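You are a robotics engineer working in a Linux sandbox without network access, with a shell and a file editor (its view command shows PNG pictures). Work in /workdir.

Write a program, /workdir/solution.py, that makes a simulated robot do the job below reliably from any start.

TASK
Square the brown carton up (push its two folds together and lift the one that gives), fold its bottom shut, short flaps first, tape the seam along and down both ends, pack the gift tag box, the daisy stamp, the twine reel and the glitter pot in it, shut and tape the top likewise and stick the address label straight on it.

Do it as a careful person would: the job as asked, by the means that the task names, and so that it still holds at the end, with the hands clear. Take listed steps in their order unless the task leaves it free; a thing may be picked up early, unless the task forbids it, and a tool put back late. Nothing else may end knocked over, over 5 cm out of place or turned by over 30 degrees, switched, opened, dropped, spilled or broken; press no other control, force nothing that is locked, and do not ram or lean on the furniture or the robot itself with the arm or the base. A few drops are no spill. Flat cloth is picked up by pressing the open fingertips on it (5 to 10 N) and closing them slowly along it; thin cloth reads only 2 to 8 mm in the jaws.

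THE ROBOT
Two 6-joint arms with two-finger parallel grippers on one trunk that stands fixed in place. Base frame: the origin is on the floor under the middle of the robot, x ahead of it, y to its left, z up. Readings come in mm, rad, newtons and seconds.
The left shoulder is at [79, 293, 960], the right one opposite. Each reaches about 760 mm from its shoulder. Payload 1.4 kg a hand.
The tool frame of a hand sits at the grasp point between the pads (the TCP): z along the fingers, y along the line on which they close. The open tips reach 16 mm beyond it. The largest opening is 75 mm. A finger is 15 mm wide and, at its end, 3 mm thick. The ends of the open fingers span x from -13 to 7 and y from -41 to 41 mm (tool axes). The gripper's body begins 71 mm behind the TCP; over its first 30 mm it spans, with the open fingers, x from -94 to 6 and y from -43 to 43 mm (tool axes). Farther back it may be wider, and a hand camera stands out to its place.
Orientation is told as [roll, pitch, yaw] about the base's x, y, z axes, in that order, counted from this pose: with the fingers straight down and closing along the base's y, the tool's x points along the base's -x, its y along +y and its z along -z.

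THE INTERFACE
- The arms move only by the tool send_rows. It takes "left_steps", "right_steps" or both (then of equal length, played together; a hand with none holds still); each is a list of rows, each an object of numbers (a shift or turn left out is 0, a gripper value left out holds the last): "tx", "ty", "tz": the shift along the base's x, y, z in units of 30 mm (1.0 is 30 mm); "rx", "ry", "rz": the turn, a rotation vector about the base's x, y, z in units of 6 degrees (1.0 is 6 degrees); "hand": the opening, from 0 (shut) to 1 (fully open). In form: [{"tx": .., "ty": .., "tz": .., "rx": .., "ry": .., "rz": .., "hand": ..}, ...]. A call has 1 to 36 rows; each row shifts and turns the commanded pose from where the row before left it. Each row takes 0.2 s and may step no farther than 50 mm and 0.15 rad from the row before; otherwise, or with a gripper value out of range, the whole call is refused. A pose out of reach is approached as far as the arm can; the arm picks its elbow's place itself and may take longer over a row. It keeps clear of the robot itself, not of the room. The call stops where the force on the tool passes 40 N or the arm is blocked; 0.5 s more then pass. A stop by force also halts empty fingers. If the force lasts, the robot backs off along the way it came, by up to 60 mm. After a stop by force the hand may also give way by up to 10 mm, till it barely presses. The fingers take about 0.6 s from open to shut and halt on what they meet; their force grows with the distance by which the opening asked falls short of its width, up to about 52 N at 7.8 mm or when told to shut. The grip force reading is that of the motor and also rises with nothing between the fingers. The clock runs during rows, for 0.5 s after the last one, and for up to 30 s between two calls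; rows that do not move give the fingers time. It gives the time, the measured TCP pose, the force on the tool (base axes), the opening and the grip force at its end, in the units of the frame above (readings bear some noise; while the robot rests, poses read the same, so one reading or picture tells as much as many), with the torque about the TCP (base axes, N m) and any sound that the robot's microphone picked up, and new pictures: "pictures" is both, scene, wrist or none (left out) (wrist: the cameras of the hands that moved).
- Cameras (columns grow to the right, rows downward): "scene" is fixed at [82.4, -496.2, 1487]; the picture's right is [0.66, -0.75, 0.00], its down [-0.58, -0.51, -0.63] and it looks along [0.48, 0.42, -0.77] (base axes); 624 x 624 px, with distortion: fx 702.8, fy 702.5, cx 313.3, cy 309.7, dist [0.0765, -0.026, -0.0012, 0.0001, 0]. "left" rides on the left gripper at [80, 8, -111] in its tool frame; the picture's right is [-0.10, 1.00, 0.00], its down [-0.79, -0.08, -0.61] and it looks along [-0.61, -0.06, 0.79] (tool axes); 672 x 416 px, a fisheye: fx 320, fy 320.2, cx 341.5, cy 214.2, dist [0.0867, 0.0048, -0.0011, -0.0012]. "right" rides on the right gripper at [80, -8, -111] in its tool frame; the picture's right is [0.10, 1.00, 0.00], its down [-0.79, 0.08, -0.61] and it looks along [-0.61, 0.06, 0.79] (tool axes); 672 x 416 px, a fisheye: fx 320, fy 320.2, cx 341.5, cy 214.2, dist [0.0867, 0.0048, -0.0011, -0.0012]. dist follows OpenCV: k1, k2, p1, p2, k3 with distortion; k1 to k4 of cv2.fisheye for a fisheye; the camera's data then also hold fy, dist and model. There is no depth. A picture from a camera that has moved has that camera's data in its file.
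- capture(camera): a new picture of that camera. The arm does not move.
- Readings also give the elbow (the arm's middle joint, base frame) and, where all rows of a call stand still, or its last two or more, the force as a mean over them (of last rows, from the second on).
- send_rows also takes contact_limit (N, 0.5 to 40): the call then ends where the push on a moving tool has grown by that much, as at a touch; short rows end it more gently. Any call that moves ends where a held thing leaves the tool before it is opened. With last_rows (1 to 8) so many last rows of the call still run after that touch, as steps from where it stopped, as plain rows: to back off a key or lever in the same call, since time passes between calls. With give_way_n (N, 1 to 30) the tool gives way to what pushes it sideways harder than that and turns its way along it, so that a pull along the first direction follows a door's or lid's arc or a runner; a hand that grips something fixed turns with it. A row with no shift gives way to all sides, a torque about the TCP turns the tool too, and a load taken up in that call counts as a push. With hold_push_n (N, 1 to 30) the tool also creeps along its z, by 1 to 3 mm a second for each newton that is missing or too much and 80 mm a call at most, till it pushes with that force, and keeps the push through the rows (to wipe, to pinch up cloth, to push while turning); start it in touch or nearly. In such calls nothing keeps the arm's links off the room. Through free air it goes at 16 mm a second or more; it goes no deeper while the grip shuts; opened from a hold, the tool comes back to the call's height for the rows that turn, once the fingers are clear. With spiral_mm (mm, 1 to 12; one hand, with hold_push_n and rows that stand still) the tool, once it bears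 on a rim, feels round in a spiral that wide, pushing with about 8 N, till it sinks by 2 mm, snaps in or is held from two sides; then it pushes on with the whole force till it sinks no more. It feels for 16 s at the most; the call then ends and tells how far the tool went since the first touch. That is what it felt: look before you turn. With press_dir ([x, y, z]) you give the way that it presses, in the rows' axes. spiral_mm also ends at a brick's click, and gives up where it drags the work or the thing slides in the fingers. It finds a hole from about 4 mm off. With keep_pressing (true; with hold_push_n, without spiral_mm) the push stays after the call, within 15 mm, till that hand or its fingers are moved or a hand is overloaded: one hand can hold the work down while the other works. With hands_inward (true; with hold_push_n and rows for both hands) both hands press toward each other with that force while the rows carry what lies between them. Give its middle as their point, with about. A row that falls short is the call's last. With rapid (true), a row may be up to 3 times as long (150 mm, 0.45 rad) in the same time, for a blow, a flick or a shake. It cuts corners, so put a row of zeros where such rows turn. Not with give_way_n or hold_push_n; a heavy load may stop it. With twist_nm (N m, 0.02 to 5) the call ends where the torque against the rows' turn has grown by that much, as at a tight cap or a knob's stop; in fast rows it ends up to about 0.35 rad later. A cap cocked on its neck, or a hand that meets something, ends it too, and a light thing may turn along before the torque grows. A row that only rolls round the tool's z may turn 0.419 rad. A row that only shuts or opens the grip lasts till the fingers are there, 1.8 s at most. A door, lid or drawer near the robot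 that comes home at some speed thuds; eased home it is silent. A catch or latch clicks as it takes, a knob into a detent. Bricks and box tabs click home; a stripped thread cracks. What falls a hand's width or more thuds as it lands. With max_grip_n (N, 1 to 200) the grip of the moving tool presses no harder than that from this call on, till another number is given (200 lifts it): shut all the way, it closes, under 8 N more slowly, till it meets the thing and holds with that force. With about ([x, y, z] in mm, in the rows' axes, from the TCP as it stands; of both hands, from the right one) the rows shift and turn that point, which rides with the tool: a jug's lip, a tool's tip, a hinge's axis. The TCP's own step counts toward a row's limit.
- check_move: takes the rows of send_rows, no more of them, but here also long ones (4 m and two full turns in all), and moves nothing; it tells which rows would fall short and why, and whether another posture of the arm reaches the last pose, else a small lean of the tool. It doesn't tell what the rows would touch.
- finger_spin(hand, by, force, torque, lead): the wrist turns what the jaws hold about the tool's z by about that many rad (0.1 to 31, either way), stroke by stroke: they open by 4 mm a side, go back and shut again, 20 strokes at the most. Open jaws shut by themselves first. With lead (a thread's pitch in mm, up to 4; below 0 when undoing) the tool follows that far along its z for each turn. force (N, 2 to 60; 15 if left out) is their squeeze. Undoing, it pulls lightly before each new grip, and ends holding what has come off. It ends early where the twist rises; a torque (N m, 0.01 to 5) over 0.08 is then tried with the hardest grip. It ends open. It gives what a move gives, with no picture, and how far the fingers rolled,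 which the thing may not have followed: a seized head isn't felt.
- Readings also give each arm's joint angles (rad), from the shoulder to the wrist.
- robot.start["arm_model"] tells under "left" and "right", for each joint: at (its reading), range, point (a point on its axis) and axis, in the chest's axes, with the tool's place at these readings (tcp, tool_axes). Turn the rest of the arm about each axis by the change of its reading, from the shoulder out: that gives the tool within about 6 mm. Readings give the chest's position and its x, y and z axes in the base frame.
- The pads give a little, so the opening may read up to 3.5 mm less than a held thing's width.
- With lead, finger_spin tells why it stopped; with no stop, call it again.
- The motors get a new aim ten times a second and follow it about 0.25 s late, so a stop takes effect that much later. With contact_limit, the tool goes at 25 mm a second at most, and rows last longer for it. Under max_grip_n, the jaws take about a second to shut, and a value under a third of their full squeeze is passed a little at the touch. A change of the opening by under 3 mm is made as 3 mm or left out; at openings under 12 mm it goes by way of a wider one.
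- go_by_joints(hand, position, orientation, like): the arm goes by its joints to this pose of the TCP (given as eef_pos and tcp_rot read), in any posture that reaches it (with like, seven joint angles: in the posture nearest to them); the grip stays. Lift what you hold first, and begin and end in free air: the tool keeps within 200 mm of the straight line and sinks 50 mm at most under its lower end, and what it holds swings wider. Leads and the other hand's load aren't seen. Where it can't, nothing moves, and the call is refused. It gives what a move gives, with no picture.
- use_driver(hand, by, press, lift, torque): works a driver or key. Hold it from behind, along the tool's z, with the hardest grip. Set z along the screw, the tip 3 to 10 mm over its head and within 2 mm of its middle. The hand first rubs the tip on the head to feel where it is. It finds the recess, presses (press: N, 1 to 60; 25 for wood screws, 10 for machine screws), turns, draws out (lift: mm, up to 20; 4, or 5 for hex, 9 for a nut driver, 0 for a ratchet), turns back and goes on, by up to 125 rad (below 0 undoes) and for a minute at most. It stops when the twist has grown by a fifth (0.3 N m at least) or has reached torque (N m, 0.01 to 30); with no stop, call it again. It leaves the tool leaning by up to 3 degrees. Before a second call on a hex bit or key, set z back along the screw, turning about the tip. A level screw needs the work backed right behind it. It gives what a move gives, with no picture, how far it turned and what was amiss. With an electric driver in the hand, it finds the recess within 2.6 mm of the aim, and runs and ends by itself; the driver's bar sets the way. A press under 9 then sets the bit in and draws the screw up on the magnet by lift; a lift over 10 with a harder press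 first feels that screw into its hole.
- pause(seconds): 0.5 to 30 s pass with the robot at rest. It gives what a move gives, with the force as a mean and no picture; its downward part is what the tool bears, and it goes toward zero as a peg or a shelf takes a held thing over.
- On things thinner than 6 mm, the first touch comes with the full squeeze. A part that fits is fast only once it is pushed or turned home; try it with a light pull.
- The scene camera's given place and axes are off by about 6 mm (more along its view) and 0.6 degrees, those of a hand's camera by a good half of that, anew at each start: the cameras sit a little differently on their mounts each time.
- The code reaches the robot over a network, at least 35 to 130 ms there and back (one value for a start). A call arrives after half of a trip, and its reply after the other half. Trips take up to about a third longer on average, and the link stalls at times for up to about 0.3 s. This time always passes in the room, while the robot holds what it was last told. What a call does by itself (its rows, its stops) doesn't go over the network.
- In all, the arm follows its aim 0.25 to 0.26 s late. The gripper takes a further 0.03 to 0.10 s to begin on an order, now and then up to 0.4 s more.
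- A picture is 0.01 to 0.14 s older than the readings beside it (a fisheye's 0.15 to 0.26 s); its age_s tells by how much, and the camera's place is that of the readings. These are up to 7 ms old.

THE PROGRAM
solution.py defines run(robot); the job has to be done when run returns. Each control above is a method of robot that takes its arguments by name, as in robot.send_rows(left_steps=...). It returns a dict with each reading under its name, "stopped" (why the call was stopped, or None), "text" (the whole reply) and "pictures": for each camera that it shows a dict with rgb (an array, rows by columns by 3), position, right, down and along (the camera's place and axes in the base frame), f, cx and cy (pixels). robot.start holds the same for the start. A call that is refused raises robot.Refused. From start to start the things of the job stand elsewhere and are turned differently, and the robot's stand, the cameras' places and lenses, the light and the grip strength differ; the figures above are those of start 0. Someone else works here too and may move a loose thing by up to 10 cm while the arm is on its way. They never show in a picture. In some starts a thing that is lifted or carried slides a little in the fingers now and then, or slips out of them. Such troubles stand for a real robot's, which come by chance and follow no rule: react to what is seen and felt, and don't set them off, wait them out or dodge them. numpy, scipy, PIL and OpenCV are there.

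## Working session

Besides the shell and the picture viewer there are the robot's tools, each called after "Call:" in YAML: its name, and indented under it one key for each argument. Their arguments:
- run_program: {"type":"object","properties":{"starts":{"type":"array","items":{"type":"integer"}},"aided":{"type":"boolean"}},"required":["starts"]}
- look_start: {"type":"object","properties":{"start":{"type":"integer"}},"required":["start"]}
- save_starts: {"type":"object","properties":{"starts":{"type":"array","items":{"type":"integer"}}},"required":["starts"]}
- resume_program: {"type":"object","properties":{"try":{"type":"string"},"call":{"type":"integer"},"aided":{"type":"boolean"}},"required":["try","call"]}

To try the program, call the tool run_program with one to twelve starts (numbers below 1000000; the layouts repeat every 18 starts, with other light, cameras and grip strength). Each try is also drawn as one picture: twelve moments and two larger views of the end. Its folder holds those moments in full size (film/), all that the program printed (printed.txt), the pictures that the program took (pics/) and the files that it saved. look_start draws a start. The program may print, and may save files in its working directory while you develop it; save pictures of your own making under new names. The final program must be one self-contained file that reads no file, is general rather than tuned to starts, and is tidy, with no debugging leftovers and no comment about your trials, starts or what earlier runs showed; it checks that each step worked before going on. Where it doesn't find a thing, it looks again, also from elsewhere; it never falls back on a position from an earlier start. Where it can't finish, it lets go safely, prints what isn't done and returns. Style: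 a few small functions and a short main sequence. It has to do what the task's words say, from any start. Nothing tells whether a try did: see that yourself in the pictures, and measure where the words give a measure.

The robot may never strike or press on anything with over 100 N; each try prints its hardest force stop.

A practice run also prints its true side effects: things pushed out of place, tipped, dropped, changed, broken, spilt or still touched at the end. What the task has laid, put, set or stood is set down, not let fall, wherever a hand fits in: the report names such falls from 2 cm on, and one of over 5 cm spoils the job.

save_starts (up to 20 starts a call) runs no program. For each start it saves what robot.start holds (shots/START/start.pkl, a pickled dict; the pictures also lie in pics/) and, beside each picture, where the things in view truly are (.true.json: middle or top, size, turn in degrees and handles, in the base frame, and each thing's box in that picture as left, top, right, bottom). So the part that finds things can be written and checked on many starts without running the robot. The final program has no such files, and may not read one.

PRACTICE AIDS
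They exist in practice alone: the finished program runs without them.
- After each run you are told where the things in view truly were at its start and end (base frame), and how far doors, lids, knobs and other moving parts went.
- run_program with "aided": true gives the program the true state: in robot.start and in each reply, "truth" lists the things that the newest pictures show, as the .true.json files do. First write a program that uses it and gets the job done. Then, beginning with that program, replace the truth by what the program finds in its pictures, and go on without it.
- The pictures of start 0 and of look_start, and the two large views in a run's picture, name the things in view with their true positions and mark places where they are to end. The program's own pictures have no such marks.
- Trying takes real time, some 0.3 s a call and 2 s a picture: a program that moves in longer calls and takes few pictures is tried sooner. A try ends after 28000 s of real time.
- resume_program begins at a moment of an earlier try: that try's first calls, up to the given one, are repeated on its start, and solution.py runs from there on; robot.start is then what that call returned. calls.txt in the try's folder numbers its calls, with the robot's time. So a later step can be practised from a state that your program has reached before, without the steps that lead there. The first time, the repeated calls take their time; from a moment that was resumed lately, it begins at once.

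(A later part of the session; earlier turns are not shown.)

View /workdir/v/scenes0.png

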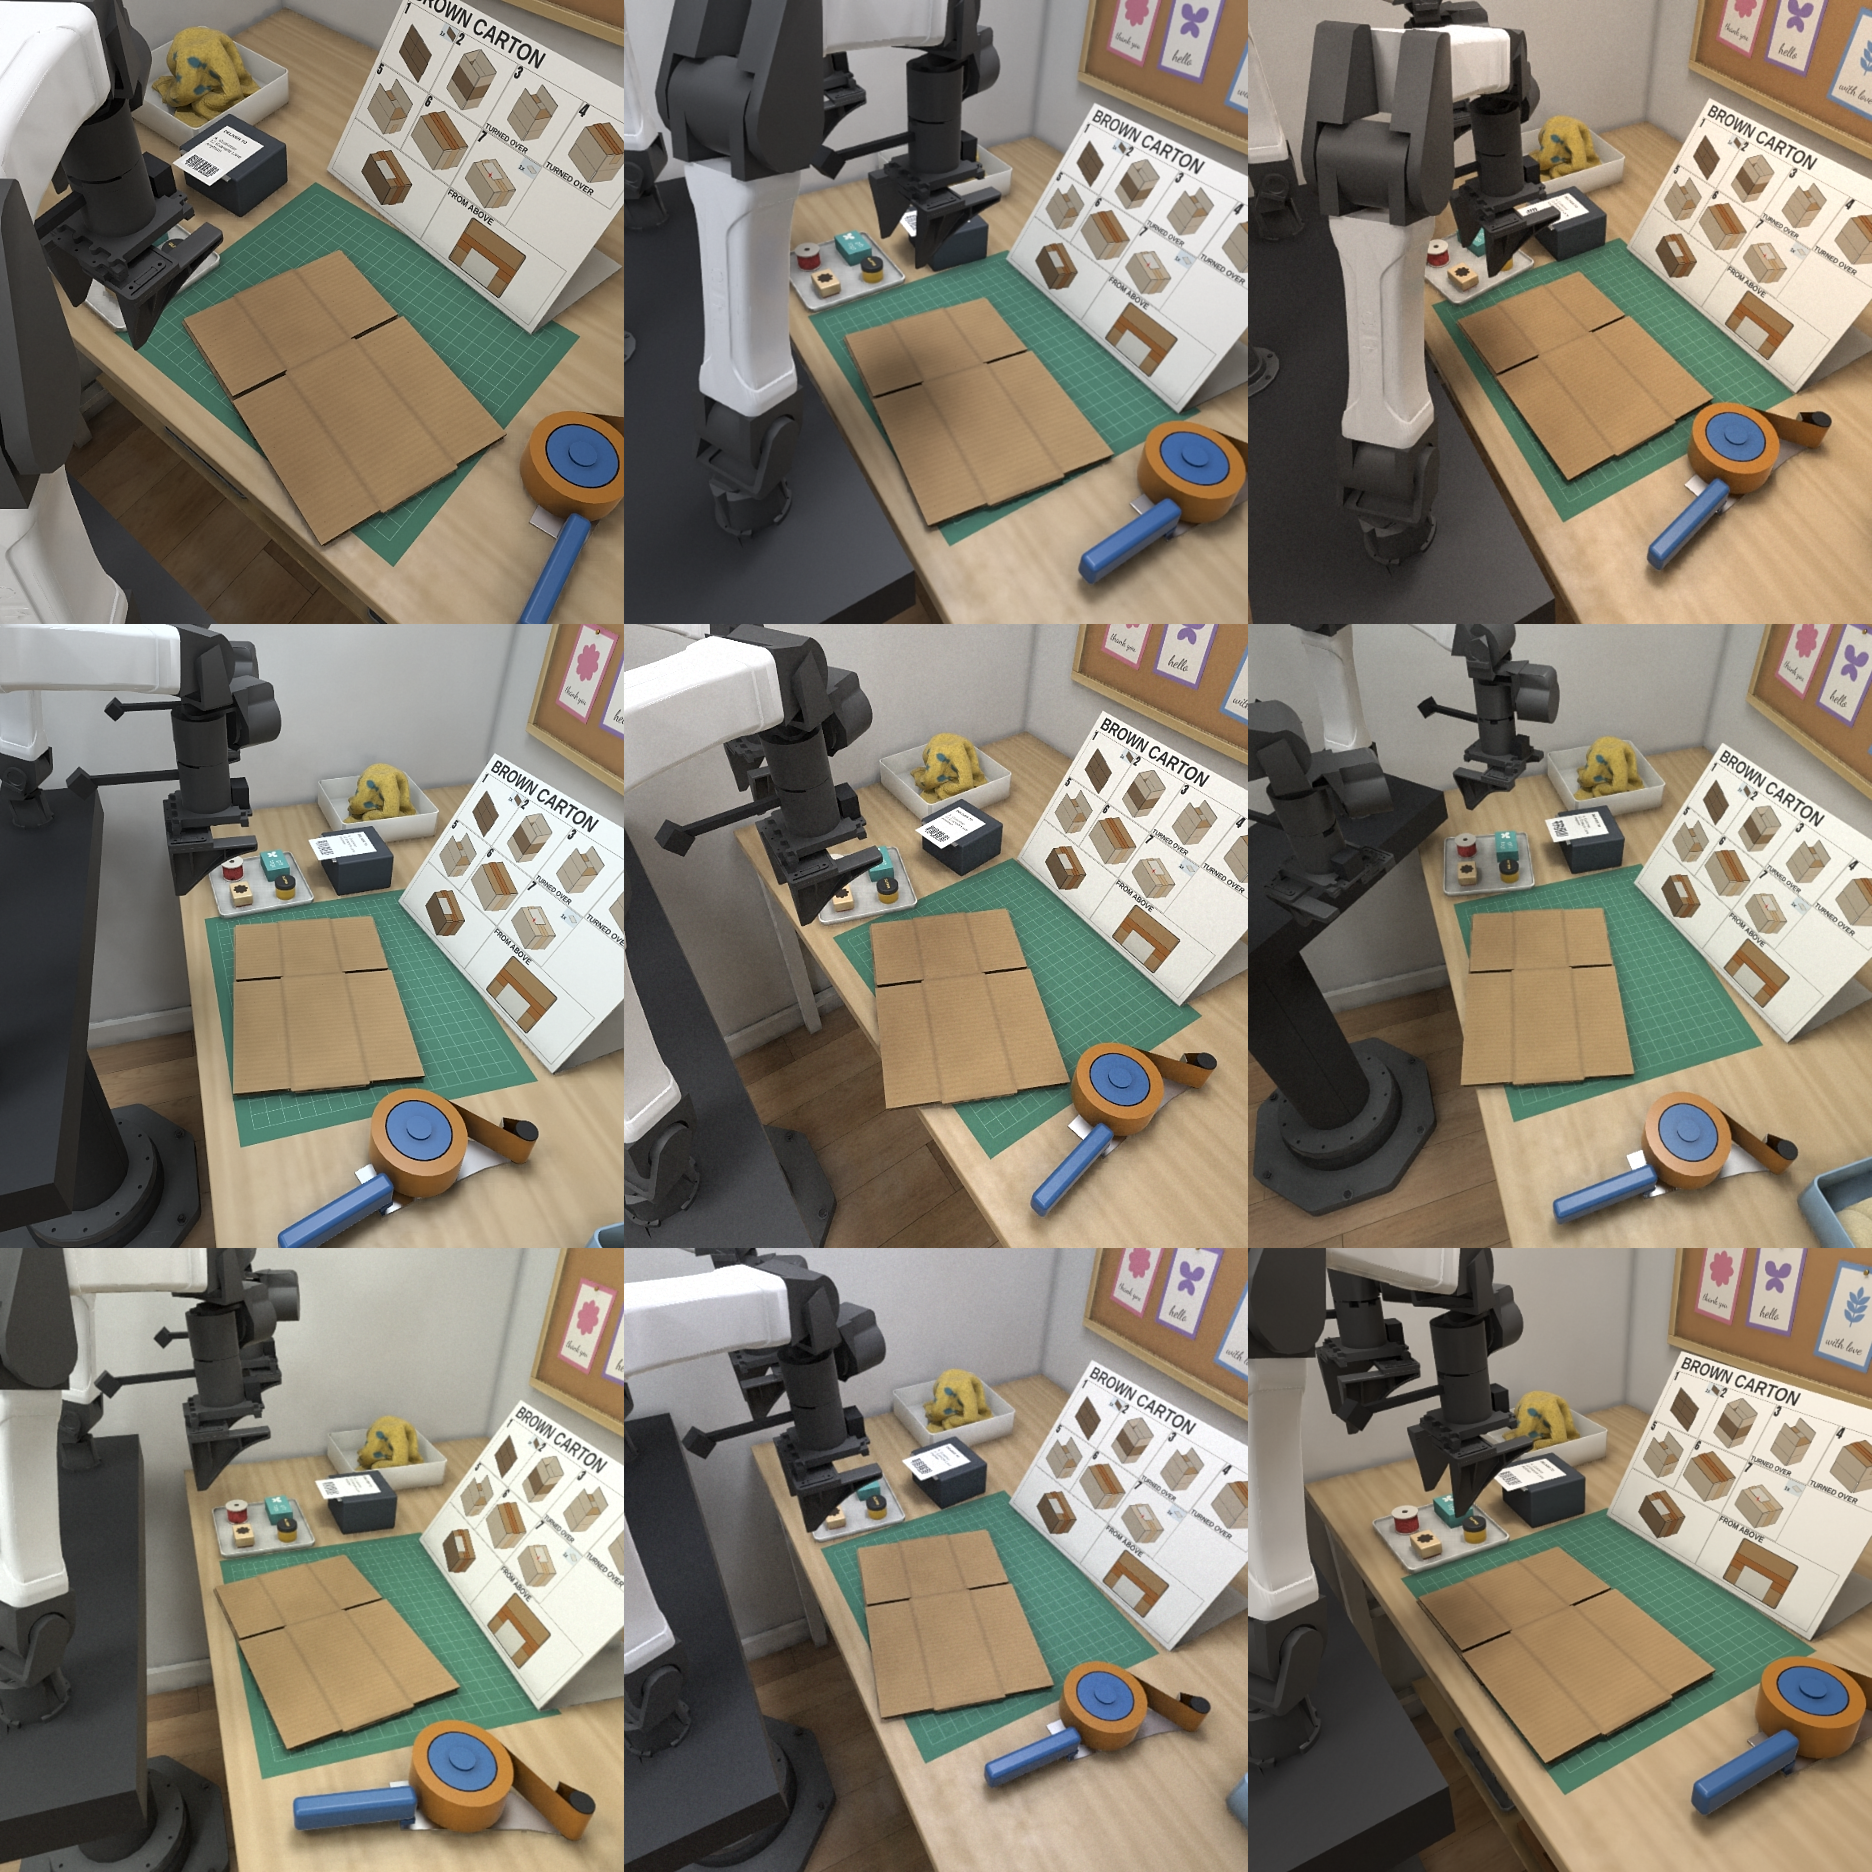

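View /workdir/v/scenes1.png

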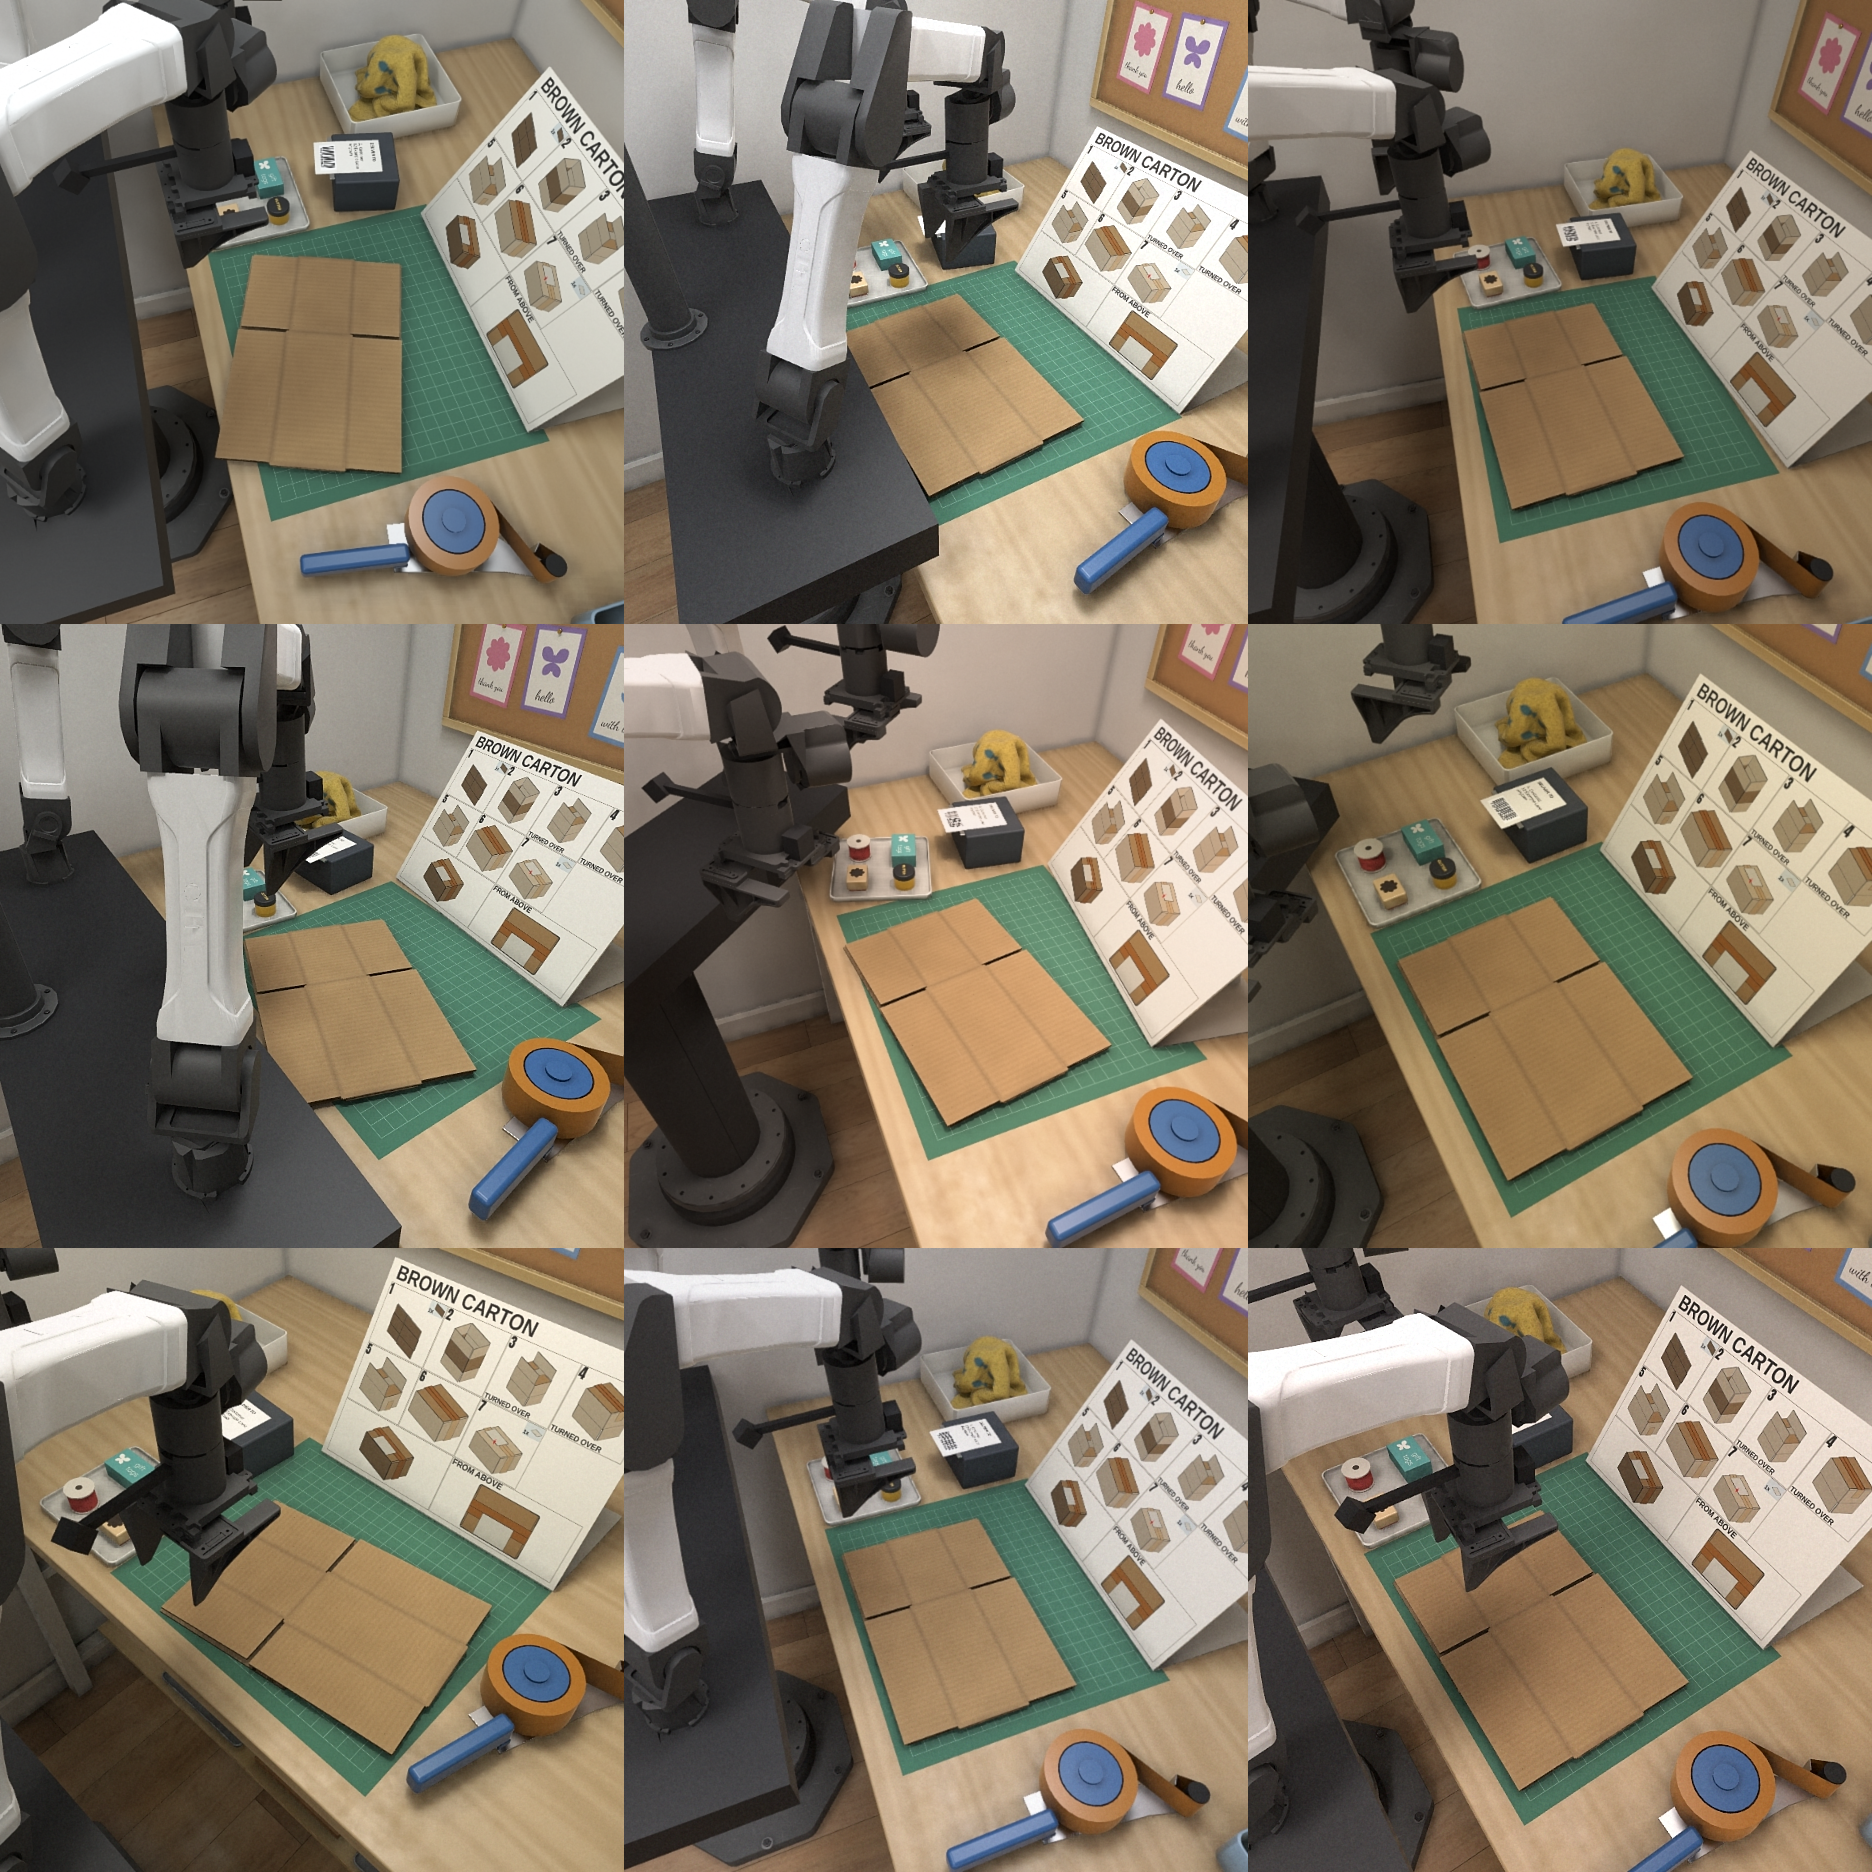

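```bash
cd /workdir; cat > truthtab.py <<'E'
import json,pickle
names=set()
for s in range(18):
  seen={}
  for c in ['scene','left','right']:
    for t in json.load(open(f'shots/{s}/pics/000_{c}.true.json'))['things']:
        t.pop('box',None); seen[t['name']]=t
  names|=set(seen)
  def f(n):
      t=seen.get(n)
      if not t: return '-'
      return f"{t.get('centre',t.get('top'))} {t.get('yaw')}"
  d=pickle.load(open(f'shots/{s}/start.pkl','rb'))
  print(s,'chest',d['chest position'],'in',f('brown carton inside'),'tray',f('picking tray'),'lab',f('address label'),'|',[ (k,f(k),seen[k].get('size')) for k in seen if 'tape' in k], d['pictures']['scene']['position'], d['pictures']['scene']['f'])
print(names)
E
python3 truthtab.py
python3 -c "
import pickle,cv2,numpy as np
im=pickle.load(open('/workdir/shots/0/start.pkl','rb'))['pictures']['scene']['rgb']
a=cv2.resize(im[0:340,320:624],None,fx=3.5,fy=3.5,interpolation=cv2.INTER_CUBIC)
cv2.imwrite('v/a.png',a[...,::-1])
im=pickle.load(open('/workdir/shots/6/start.pkl','rb'))['pictures']['scene']['rgb']
a=cv2.resize(im[440:624,270:624],None,fx=3.5,fy=3.5,interpolation=cv2.INTER_CUBIC)
im=pickle.load(open('/workdir/shots/4/start.pkl','rb'))['pictures']['scene']['rgb']
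b=cv2.resize(im[400:624,270:624],None,fx=3.5,fy=3.5,interpolation=cv2.INTER_CUBIC)
cv2.imwrite('v/b.png',np.vstack([a,b])[...,::-1])
"
```

```text
0 chest [-0.1, -0.0, 960.0] in [452.0, -91.0, 818.0] -107.0 tray [430.0, 160.0, 746.0] -92.0 lab [620.0, 174.0, 815.0] -88.0 | [] [  82.4 -496.2 1487. ] 702.8
1 chest [-0.0, 0.0, 960.0] in [334.0, -106.0, 818.0] -97.0 tray [330.0, 175.0, 746.0] -90.0 lab [505.0, 145.0, 815.0] -94.0 | [] [  48.4 -677.  1372. ] 590.6
2 chest [0.0, -0.0, 960.0] in [340.0, -30.0, 818.0] -88.0 tray [340.0, 208.0, 746.0] -79.0 lab [511.0, 186.0, 815.0] -90.0 | [] [  65.4 -610.2 1421.9] 567.2
3 chest [0.0, 0.0, 960.0] in [451.0, -68.0, 818.0] -98.0 tray [449.0, 165.0, 746.0] -87.0 lab [614.0, 152.0, 815.0] -89.0 | [] [ 340.8 -744.3 1377.2] 557.2
4 chest [-0.1, 0.1, 960.0] in [484.0, -104.0, 818.0] -114.0 tray [491.0, 127.0, 746.0] -107.0 lab [681.0, 104.0, 815.0] -82.0 | [] [ 183.7 -628.6 1452.6] 554.2
5 chest [0.1, -0.0, 960.0] in [456.0, 204.0, 818.0] -59.0 tray [281.0, 393.0, 746.0] -56.0 lab [430.0, 505.0, 815.0] -49.0 | [] [ 808.5 -323.7 1477. ] 538.7
6 chest [0.2, -0.1, 960.0] in [362.0, -89.0, 818.0] -81.0 tray [380.0, 175.0, 746.0] -90.0 lab [556.0, 171.0, 815.0] -91.0 | [] [ 250.  -763.2 1332.4] 555.8
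7 chest [0.1, -0.0, 960.0] in [447.0, -120.0, 818.0] -104.0 tray [429.0, 130.0, 746.0] -95.0 lab [606.0, 95.0, 815.0] -85.0 | [] [ 213.3 -720.1 1437.8] 546.2
8 chest [-0.0, 0.1, 960.1] in [365.0, -136.0, 818.0] -90.0 tray [390.0, 119.0, 746.0] -90.0 lab [558.0, 104.0, 815.0] -93.0 | [] [  60.8 -764.6 1313.1] 629.5
9 chest [-0.0, 0.1, 960.0] in [398.0, -69.0, 818.0] -111.0 tray [380.0, 175.0, 746.0] -90.0 lab [558.0, 164.0, 815.0] -104.0 | [] [ 289.  -563.2 1547.4] 592.3
10 chest [-0.1, 0.1, 959.8] in [261.0, -84.0, 818.0] -87.0 tray [301.0, 165.0, 746.0] -95.0 lab [473.0, 168.0, 815.0] -104.0 | [] [  30.4 -711.2 1383.4] 547.4
11 chest [0.2, 0.2, 960.0] in [474.0, -84.0, 818.0] -86.0 tray [494.0, 166.0, 746.0] -84.0 lab [663.0, 162.0, 815.0] -94.0 | [] [ 370.2 -709.8 1437.4] 545.6
12 chest [0.1, -0.0, 960.0] in [337.0, -5.0, 818.0] -110.0 tray [335.0, 227.0, 746.0] -97.0 lab [522.0, 217.0, 815.0] -85.0 | [] [ -12.  -586.9 1315.1] 560.8
13 chest [-0.0, -0.1, 960.1] in [431.0, 164.0, 818.0] -38.0 tray [260.0, 370.0, 746.0] -63.0 lab [387.0, 496.0, 815.0] -54.0 | [] [ 703.4 -372.  1407.1] 578.2
14 chest [0.1, 0.1, 960.0] in [474.0, 205.0, 818.0] -45.0 tray [286.0, 392.0, 746.0] -45.0 lab [441.0, 519.0, 815.0] -45.0 | [] [ 727.8 -274.8 1512.4] 668.3
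15 chest [-0.2, -0.0, 959.9] in [485.0, -158.0, 818.0] -82.0 tray [480.0, 125.0, 746.0] -90.0 lab [657.0, 88.0, 815.0] -95.0 | [] [ 117.7 -588.  1486.9] 699.6
16 chest [0.0, -0.0, 960.1] in [380.0, -140.0, 818.0] -90.0 tray [380.0, 125.0, 746.0] -90.0 lab [579.0, 105.0, 815.0] -90.0 | [] [ 227.1 -686.  1479.8] 565.7
17 chest [-0.2, -0.2, 960.0] in [380.0, -140.0, 818.0] -90.0 tray [380.0, 125.0, 746.0] -90.0 lab [579.0, 105.0, 815.0] -90.0 | [] [ 208.1 -623.3 1533.2] 669.8
{'gift tag box', 'brown carton inside', 'brown carton left bottom flap', 'brown carton left wall', 'brown carton back top flap', 'brown carton back bottom flap', 'twine reel', 'label feeder', 'brown carton right bottom flap', 'picking tray', 'address label', 'brown carton front top flap', 'brown carton left top flap', 'brown carton back wall', 'brown carton right top flap', 'brown carton front bottom flap', 'brown carton right wall', 'brown carton', 'glitter pot', 'daisy stamp'}
```

View /workdir/v/a.png

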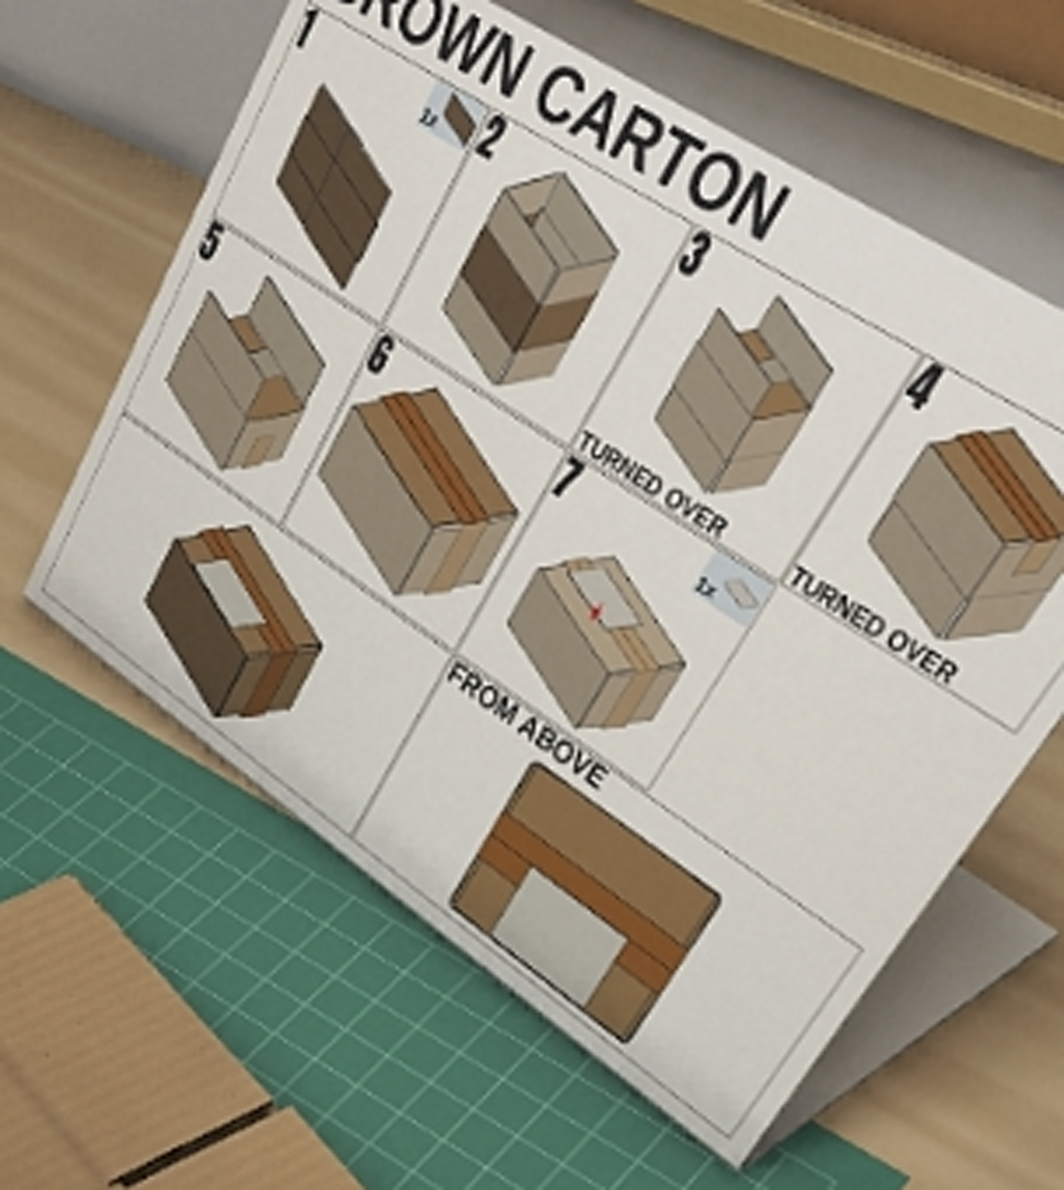

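View /workdir/v/b.png

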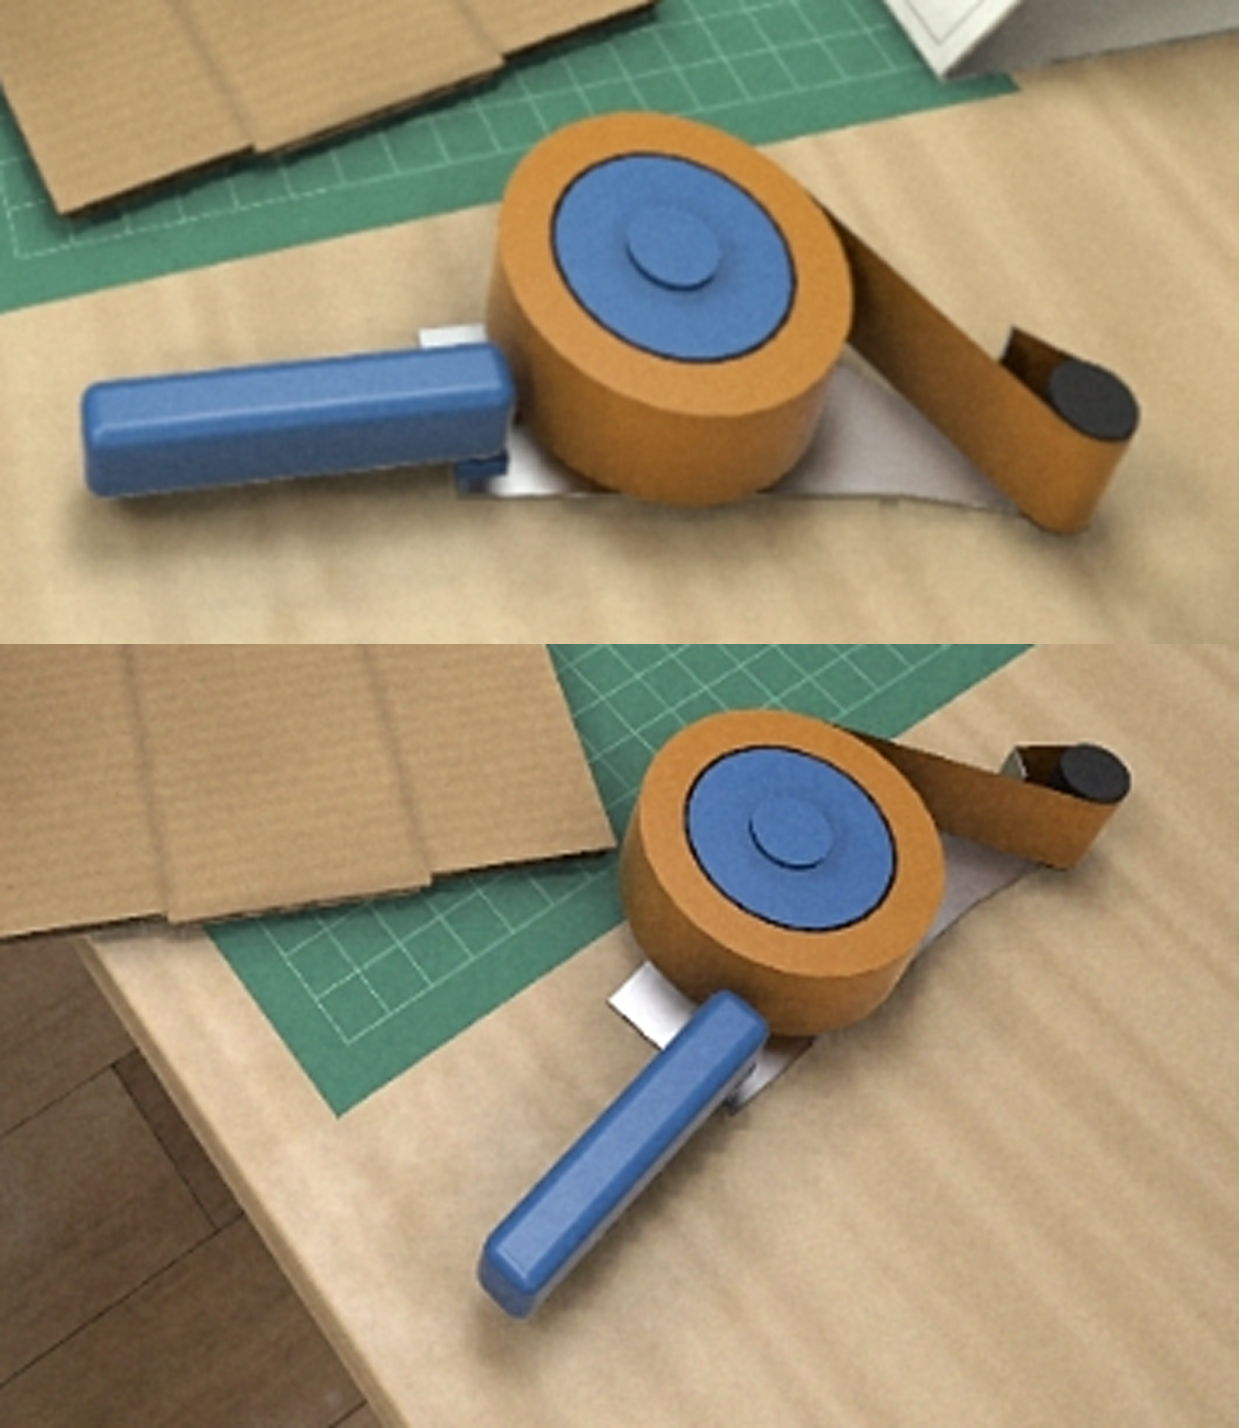

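```bash
cd /workdir; cat > solution.py <<'E'
import numpy as np, json, time
def run(robot):
    print(list(robot.start.keys()))
    print(json.dumps(robot.start.get('truth'))[:600])
    def rows(d,n,r=(0,0,0),hand=None):
        o=dict(tx=d[0]/30/n,ty=d[1]/30/n,tz=d[2]/30/n,rx=r[0]/6/n,ry=r[1]/6/n,rz=r[2]/6/n)
        if hand is not None:o['hand']=hand
        return [dict(o) for _ in range(n)]
    def show(r,k='right'):
        print(r['t'],r[k+'_eef_pos'],r[k+'_tcp_rot'],r[k+'_wrist_force'],r['stopped'])
    r=robot.send_rows(right_steps=rows((0,0,0),2));print(r['text']);print(r.keys())
    for i in range(3):
        r=robot.send_rows(right_steps=rows((0,0,0),2));show(r)
    for i in range(4):
        r=robot.send_rows(right_steps=rows((5,0,0),1));show(r)
    for i in range(4):
        r=robot.send_rows(right_steps=rows((0,0,-5),1));show(r)
    for i in range(4):
        r=robot.send_rows(right_steps=rows((0,0,5),1));show(r)
    p=np.array(r['right_eef_pos'])
    r=robot.send_rows(right_steps=rows(np.array([430,-470,900])-p,14),pictures='both');print(r['text'])
    print(robot.check_move(right_steps=rows((400,0,0),4)))
    r=robot.send_rows(right_steps=rows((0,0,0),8,(0,30,0)),pictures='both');show(r)
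    r=robot.send_rows(right_steps=rows((100,0,-30),8),pictures='both');show(r)
    r=robot.send_rows(right_steps=rows((0,0,0),8,(0,0,60)),pictures='both');show(r)
    print(json.dumps(r.get('truth')))
    r=robot.capture(camera='left');print(r.keys(), r['text'])
    r=robot.pause(seconds=1);print(r['text'])
E
```

```text
(no output)
```

Call:
run_program:
  starts: [16]
  aided: true

```text
start 16: the program ran to its end; ended at 25 s after 23 calls; force stops 0; side effects: none; picture: runs/003_start16/film.png
truly, at the start (base frame, mm): brown carton middle [425.0, -140.0, 742.0], turned -90.0 degrees; gift tag box middle [422.0, 160.0, 758.0], turned -90.0 degrees; brown carton inside top [380.0, -140.0, 818.0], turned -90.0 degrees; daisy stamp middle [338.0, 83.0, 756.0], turned -90.0 degrees; twine reel middle [338.0, 167.0, 761.0], turned -90.0 degrees; glitter pot middle [422.0, 75.0, 761.0], turned -90.0 degrees; address label middle [579.0, 105.0, 815.0], turned -90.0 degrees; brown carton left bottom flap middle [340.0, -110.0, 748.0], turned to 0.0 degrees (shut 90.0, open 0.0); brown carton front bottom flap middle [336.0, -140.0, 742.0], turned to 0.0 degrees (shut 90.0, open 0.0); picking tray middle [380.0, 125.0, 746.0], turned -90.0 degrees; brown carton left wall middle [425.0, -110.0, 748.0], turned to 2.0 degrees (shut 90.0, open 0.0); brown carton back bottom flap middle [336.0, -290.0, 751.0], turned to 0.0 degrees (shut 90.0, open 0.0); brown carton left top flap middle [510.0, -110.0, 748.0], turned to 0.0 degrees (shut 90.0, open 0.0); brown carton back wall middle [425.0, -290.0, 751.0], turned to 178.0 degrees (shut 90.0, open 0.0); brown carton front top flap middle [514.0, -140.0, 742.0], turned to 0.0 degrees (shut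 90.0, open 0.0); brown carton right bottom flap middle [340.0, -320.0, 744.0], turned to -0.0 degrees (shut 90.0, open 0.0)
truly, at the end (base frame, mm): brown carton middle [425.0, -140.0, 742.0], turned -90.0 degrees; gift tag box middle [422.0, 160.0, 758.0], turned -90.0 degrees; brown carton inside top [380.0, -140.0, 818.0], turned -90.0 degrees; daisy stamp middle [338.0, 83.0, 756.0], turned -90.0 degrees; twine reel middle [338.0, 167.0, 761.0], turned -90.0 degrees; glitter pot middle [422.0, 75.0, 761.0], turned -90.0 degrees; address label middle [579.0, 105.0, 815.0], turned -90.0 degrees; blue tape gun middle [455.0, -525.0, 769.0], turned 0.0 degrees; brown carton right wall middle [425.0, -320.0, 744.0], turned to 2.0 degrees (shut 90.0, open 0.0); picking tray middle [380.0, 125.0, 746.0], turned -90.0 degrees; brown carton right top flap middle [510.0, -320.0, 744.0], turned to -0.0 degrees (shut 90.0, open 0.0); brown carton back wall middle [425.0, -290.0, 751.0], turned to 178.0 degrees (shut 90.0, open 0.0); brown carton right bottom flap middle [340.0, -320.0, 744.0], turned to -0.0 degrees (shut 90.0, open 0.0); brown carton back top flap middle [514.0, -290.0, 751.0], turned to 0.0 degrees (shut 90.0, open 0.0); brown carton back bottom flap middle [336.0, -290.0, 751.0], turned to 0.0 degrees (shut 90.0, open 0.0); label feeder middle [605.0, 105.0, 777.0], turned -90.0 degrees
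truly, parts that move: brown carton left bottom flap turns from 90 (shut) to 0 (open) degrees: 0 at the start, 0 to 0 on the way, 0 at the end; brown carton front bottom flap turns from 90 (shut) to 0 (open) degrees: 0 at the start, 0 to 0 on the way, 0 at the end; brown carton left wall turns from 90 (shut) to 0 (open) degrees: 2 at the start, 2 to 2 on the way, 2 at the end; brown carton back bottom flap turns from 90 (shut) to 0 (open) degrees: 0 at the start, 0 to 0 on the way, 0 at the end; brown carton left top flap turns from 90 (shut) to 0 (open) degrees: 0 at the start, 0 to 0 on the way, 0 at the end; brown carton back wall turns from 90 (shut) to 0 (open) degrees: 178 at the start, 178 to 178 on the way, 178 at the end; brown carton front top flap turns from 90 (shut) to 0 (open) degrees: 0 at the start, 0 to 0 on the way, 0 at the end; brown carton right bottom flap turns from 90 (shut) to 0 (open) degrees: -0 at the start, -0 to -0 on the way, -0 at the end
0.0, "tilt": 0, "foot_top_z": [740.0, 798.0], "handles": [[362.0, -542.0, 769.0]]}, {"name": "brown carton right wall", "centre": [425.0, -320.0, 744.0], "moves": "turns", "axis": [-1.0, 0.0, 0.0], "pivot": [425.0, -245.0, 743.0], "now": 2.0, "shut_open": [90.0, 0.0]}, {"name": "picking tray", "centre": [380.0, 125.0, 746.0], "size": [180.0, 180.0, 12.0], "yaw": -90.0, "tilt": 0, "foot_top_z": [740.0, 752.0]}, {"name": "brown carton right top flap", "centre": [510.0, -320.0, 744.0], "handles": [[540.0, -320.0, 744.0]], "moves": "turns", "axis": [0.0, -1.0, 0.03], "pivot": [472.0, -320.0, 744.0], "now": -0.0, "shut_open": [90.0, 0.0]}, {"name": "brown carton back wall", "centre": [425.0, -290.0, 751.0], "moves": "turns", "axis": [-1.0, 0.0, 0.0], "pivot": [425.0, -395.0, 749.0], "now": 178.0, "shut_open":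 [90.0, 0.0]}, {"name": "brown carton right bottom flap", "centre": [340.0, -320.0, 744.0], "handles": [[310.0, -296.0, 744.0]], "moves": "turns", "axis": [0.0, 1.0, -0.03], "pivot": [378.0, -320.0, 744.0], "now": -0.0, "shut_open": [90.0, 0.0]}, {"name": "brown carton back top flap", "centre": [514.0, -290.0, 751.0], "handles": [[543.0, -290.0, 751.0]], "moves": "turns", "axis": [0.0, 1.0, 0.0], "pivot": [476.0, -290.0, 751.0], "now": 0.0, "shut_open": [90.0, 0.0]}, {"name": "brown carton back bottom flap", "centre": [336.0, -290.0, 751.0], "handles": [[306.0, -324.0, 751.0]], "moves": "turns", "axis": [0.0, -1.0, 0.0], "pivot": [374.0, -290.0, 751.0], "now": 0.0, "shut_open": [90.0, 0.0]}, {"name": "label feeder", "centre": [605.0, 105.0, 777.0], "size": [120.0, 118.0, 75.0], "yaw": -90.0, "tilt": 0, "foot_top_z": [740.0, 815.0]}]
dict_keys(['stopped', 'text', 'taken', 'truth', 'pictures']) taken
t: 24.5
left_eef_pos: [353.4, 176.4, 956.7]
left_tcp_rot: [-0.009, -0.003, -0.002]
left_wrist_force: [-0.1, 0.4, 0.9]
left_mean force: [-0.06, 0.13, 0.08]
left_torque: [0.01, 0.04, -0.01]
left_gripper_width: 75.1
left_grasp_force: 0.1
left_joint angles: [0.349, 0.332, 0.0, 1.529, 1.274, 1.564, 0.346]
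left_elbow: [159.1, 264.1, 1210.0]
right_eef_pos: [433.8, -469.0, 893.0]
right_tcp_rot: [0.01, 0.155, 1.046]
right_wrist_force: [4.1, -1.1, 1.0]
right_mean force: [4.78, -1.62, 0.23]
right_torque: [0.06, 0.01, -0.04]
right_gripper_width: 75.1
right_grasp_force: 0.0
right_joint angles: [-0.262, 0.653, 0.0, 1.34, 1.201, 1.719, -1.302]
right_elbow: [234.0, -347.0, 1170.1]
chest position: [0.0, -0.0, 960.1]
chest axes: [[1.0, 0.0, 0.0], [0.0, 1.0, 0.0], [0.0, 0.0, 1.0]]
```

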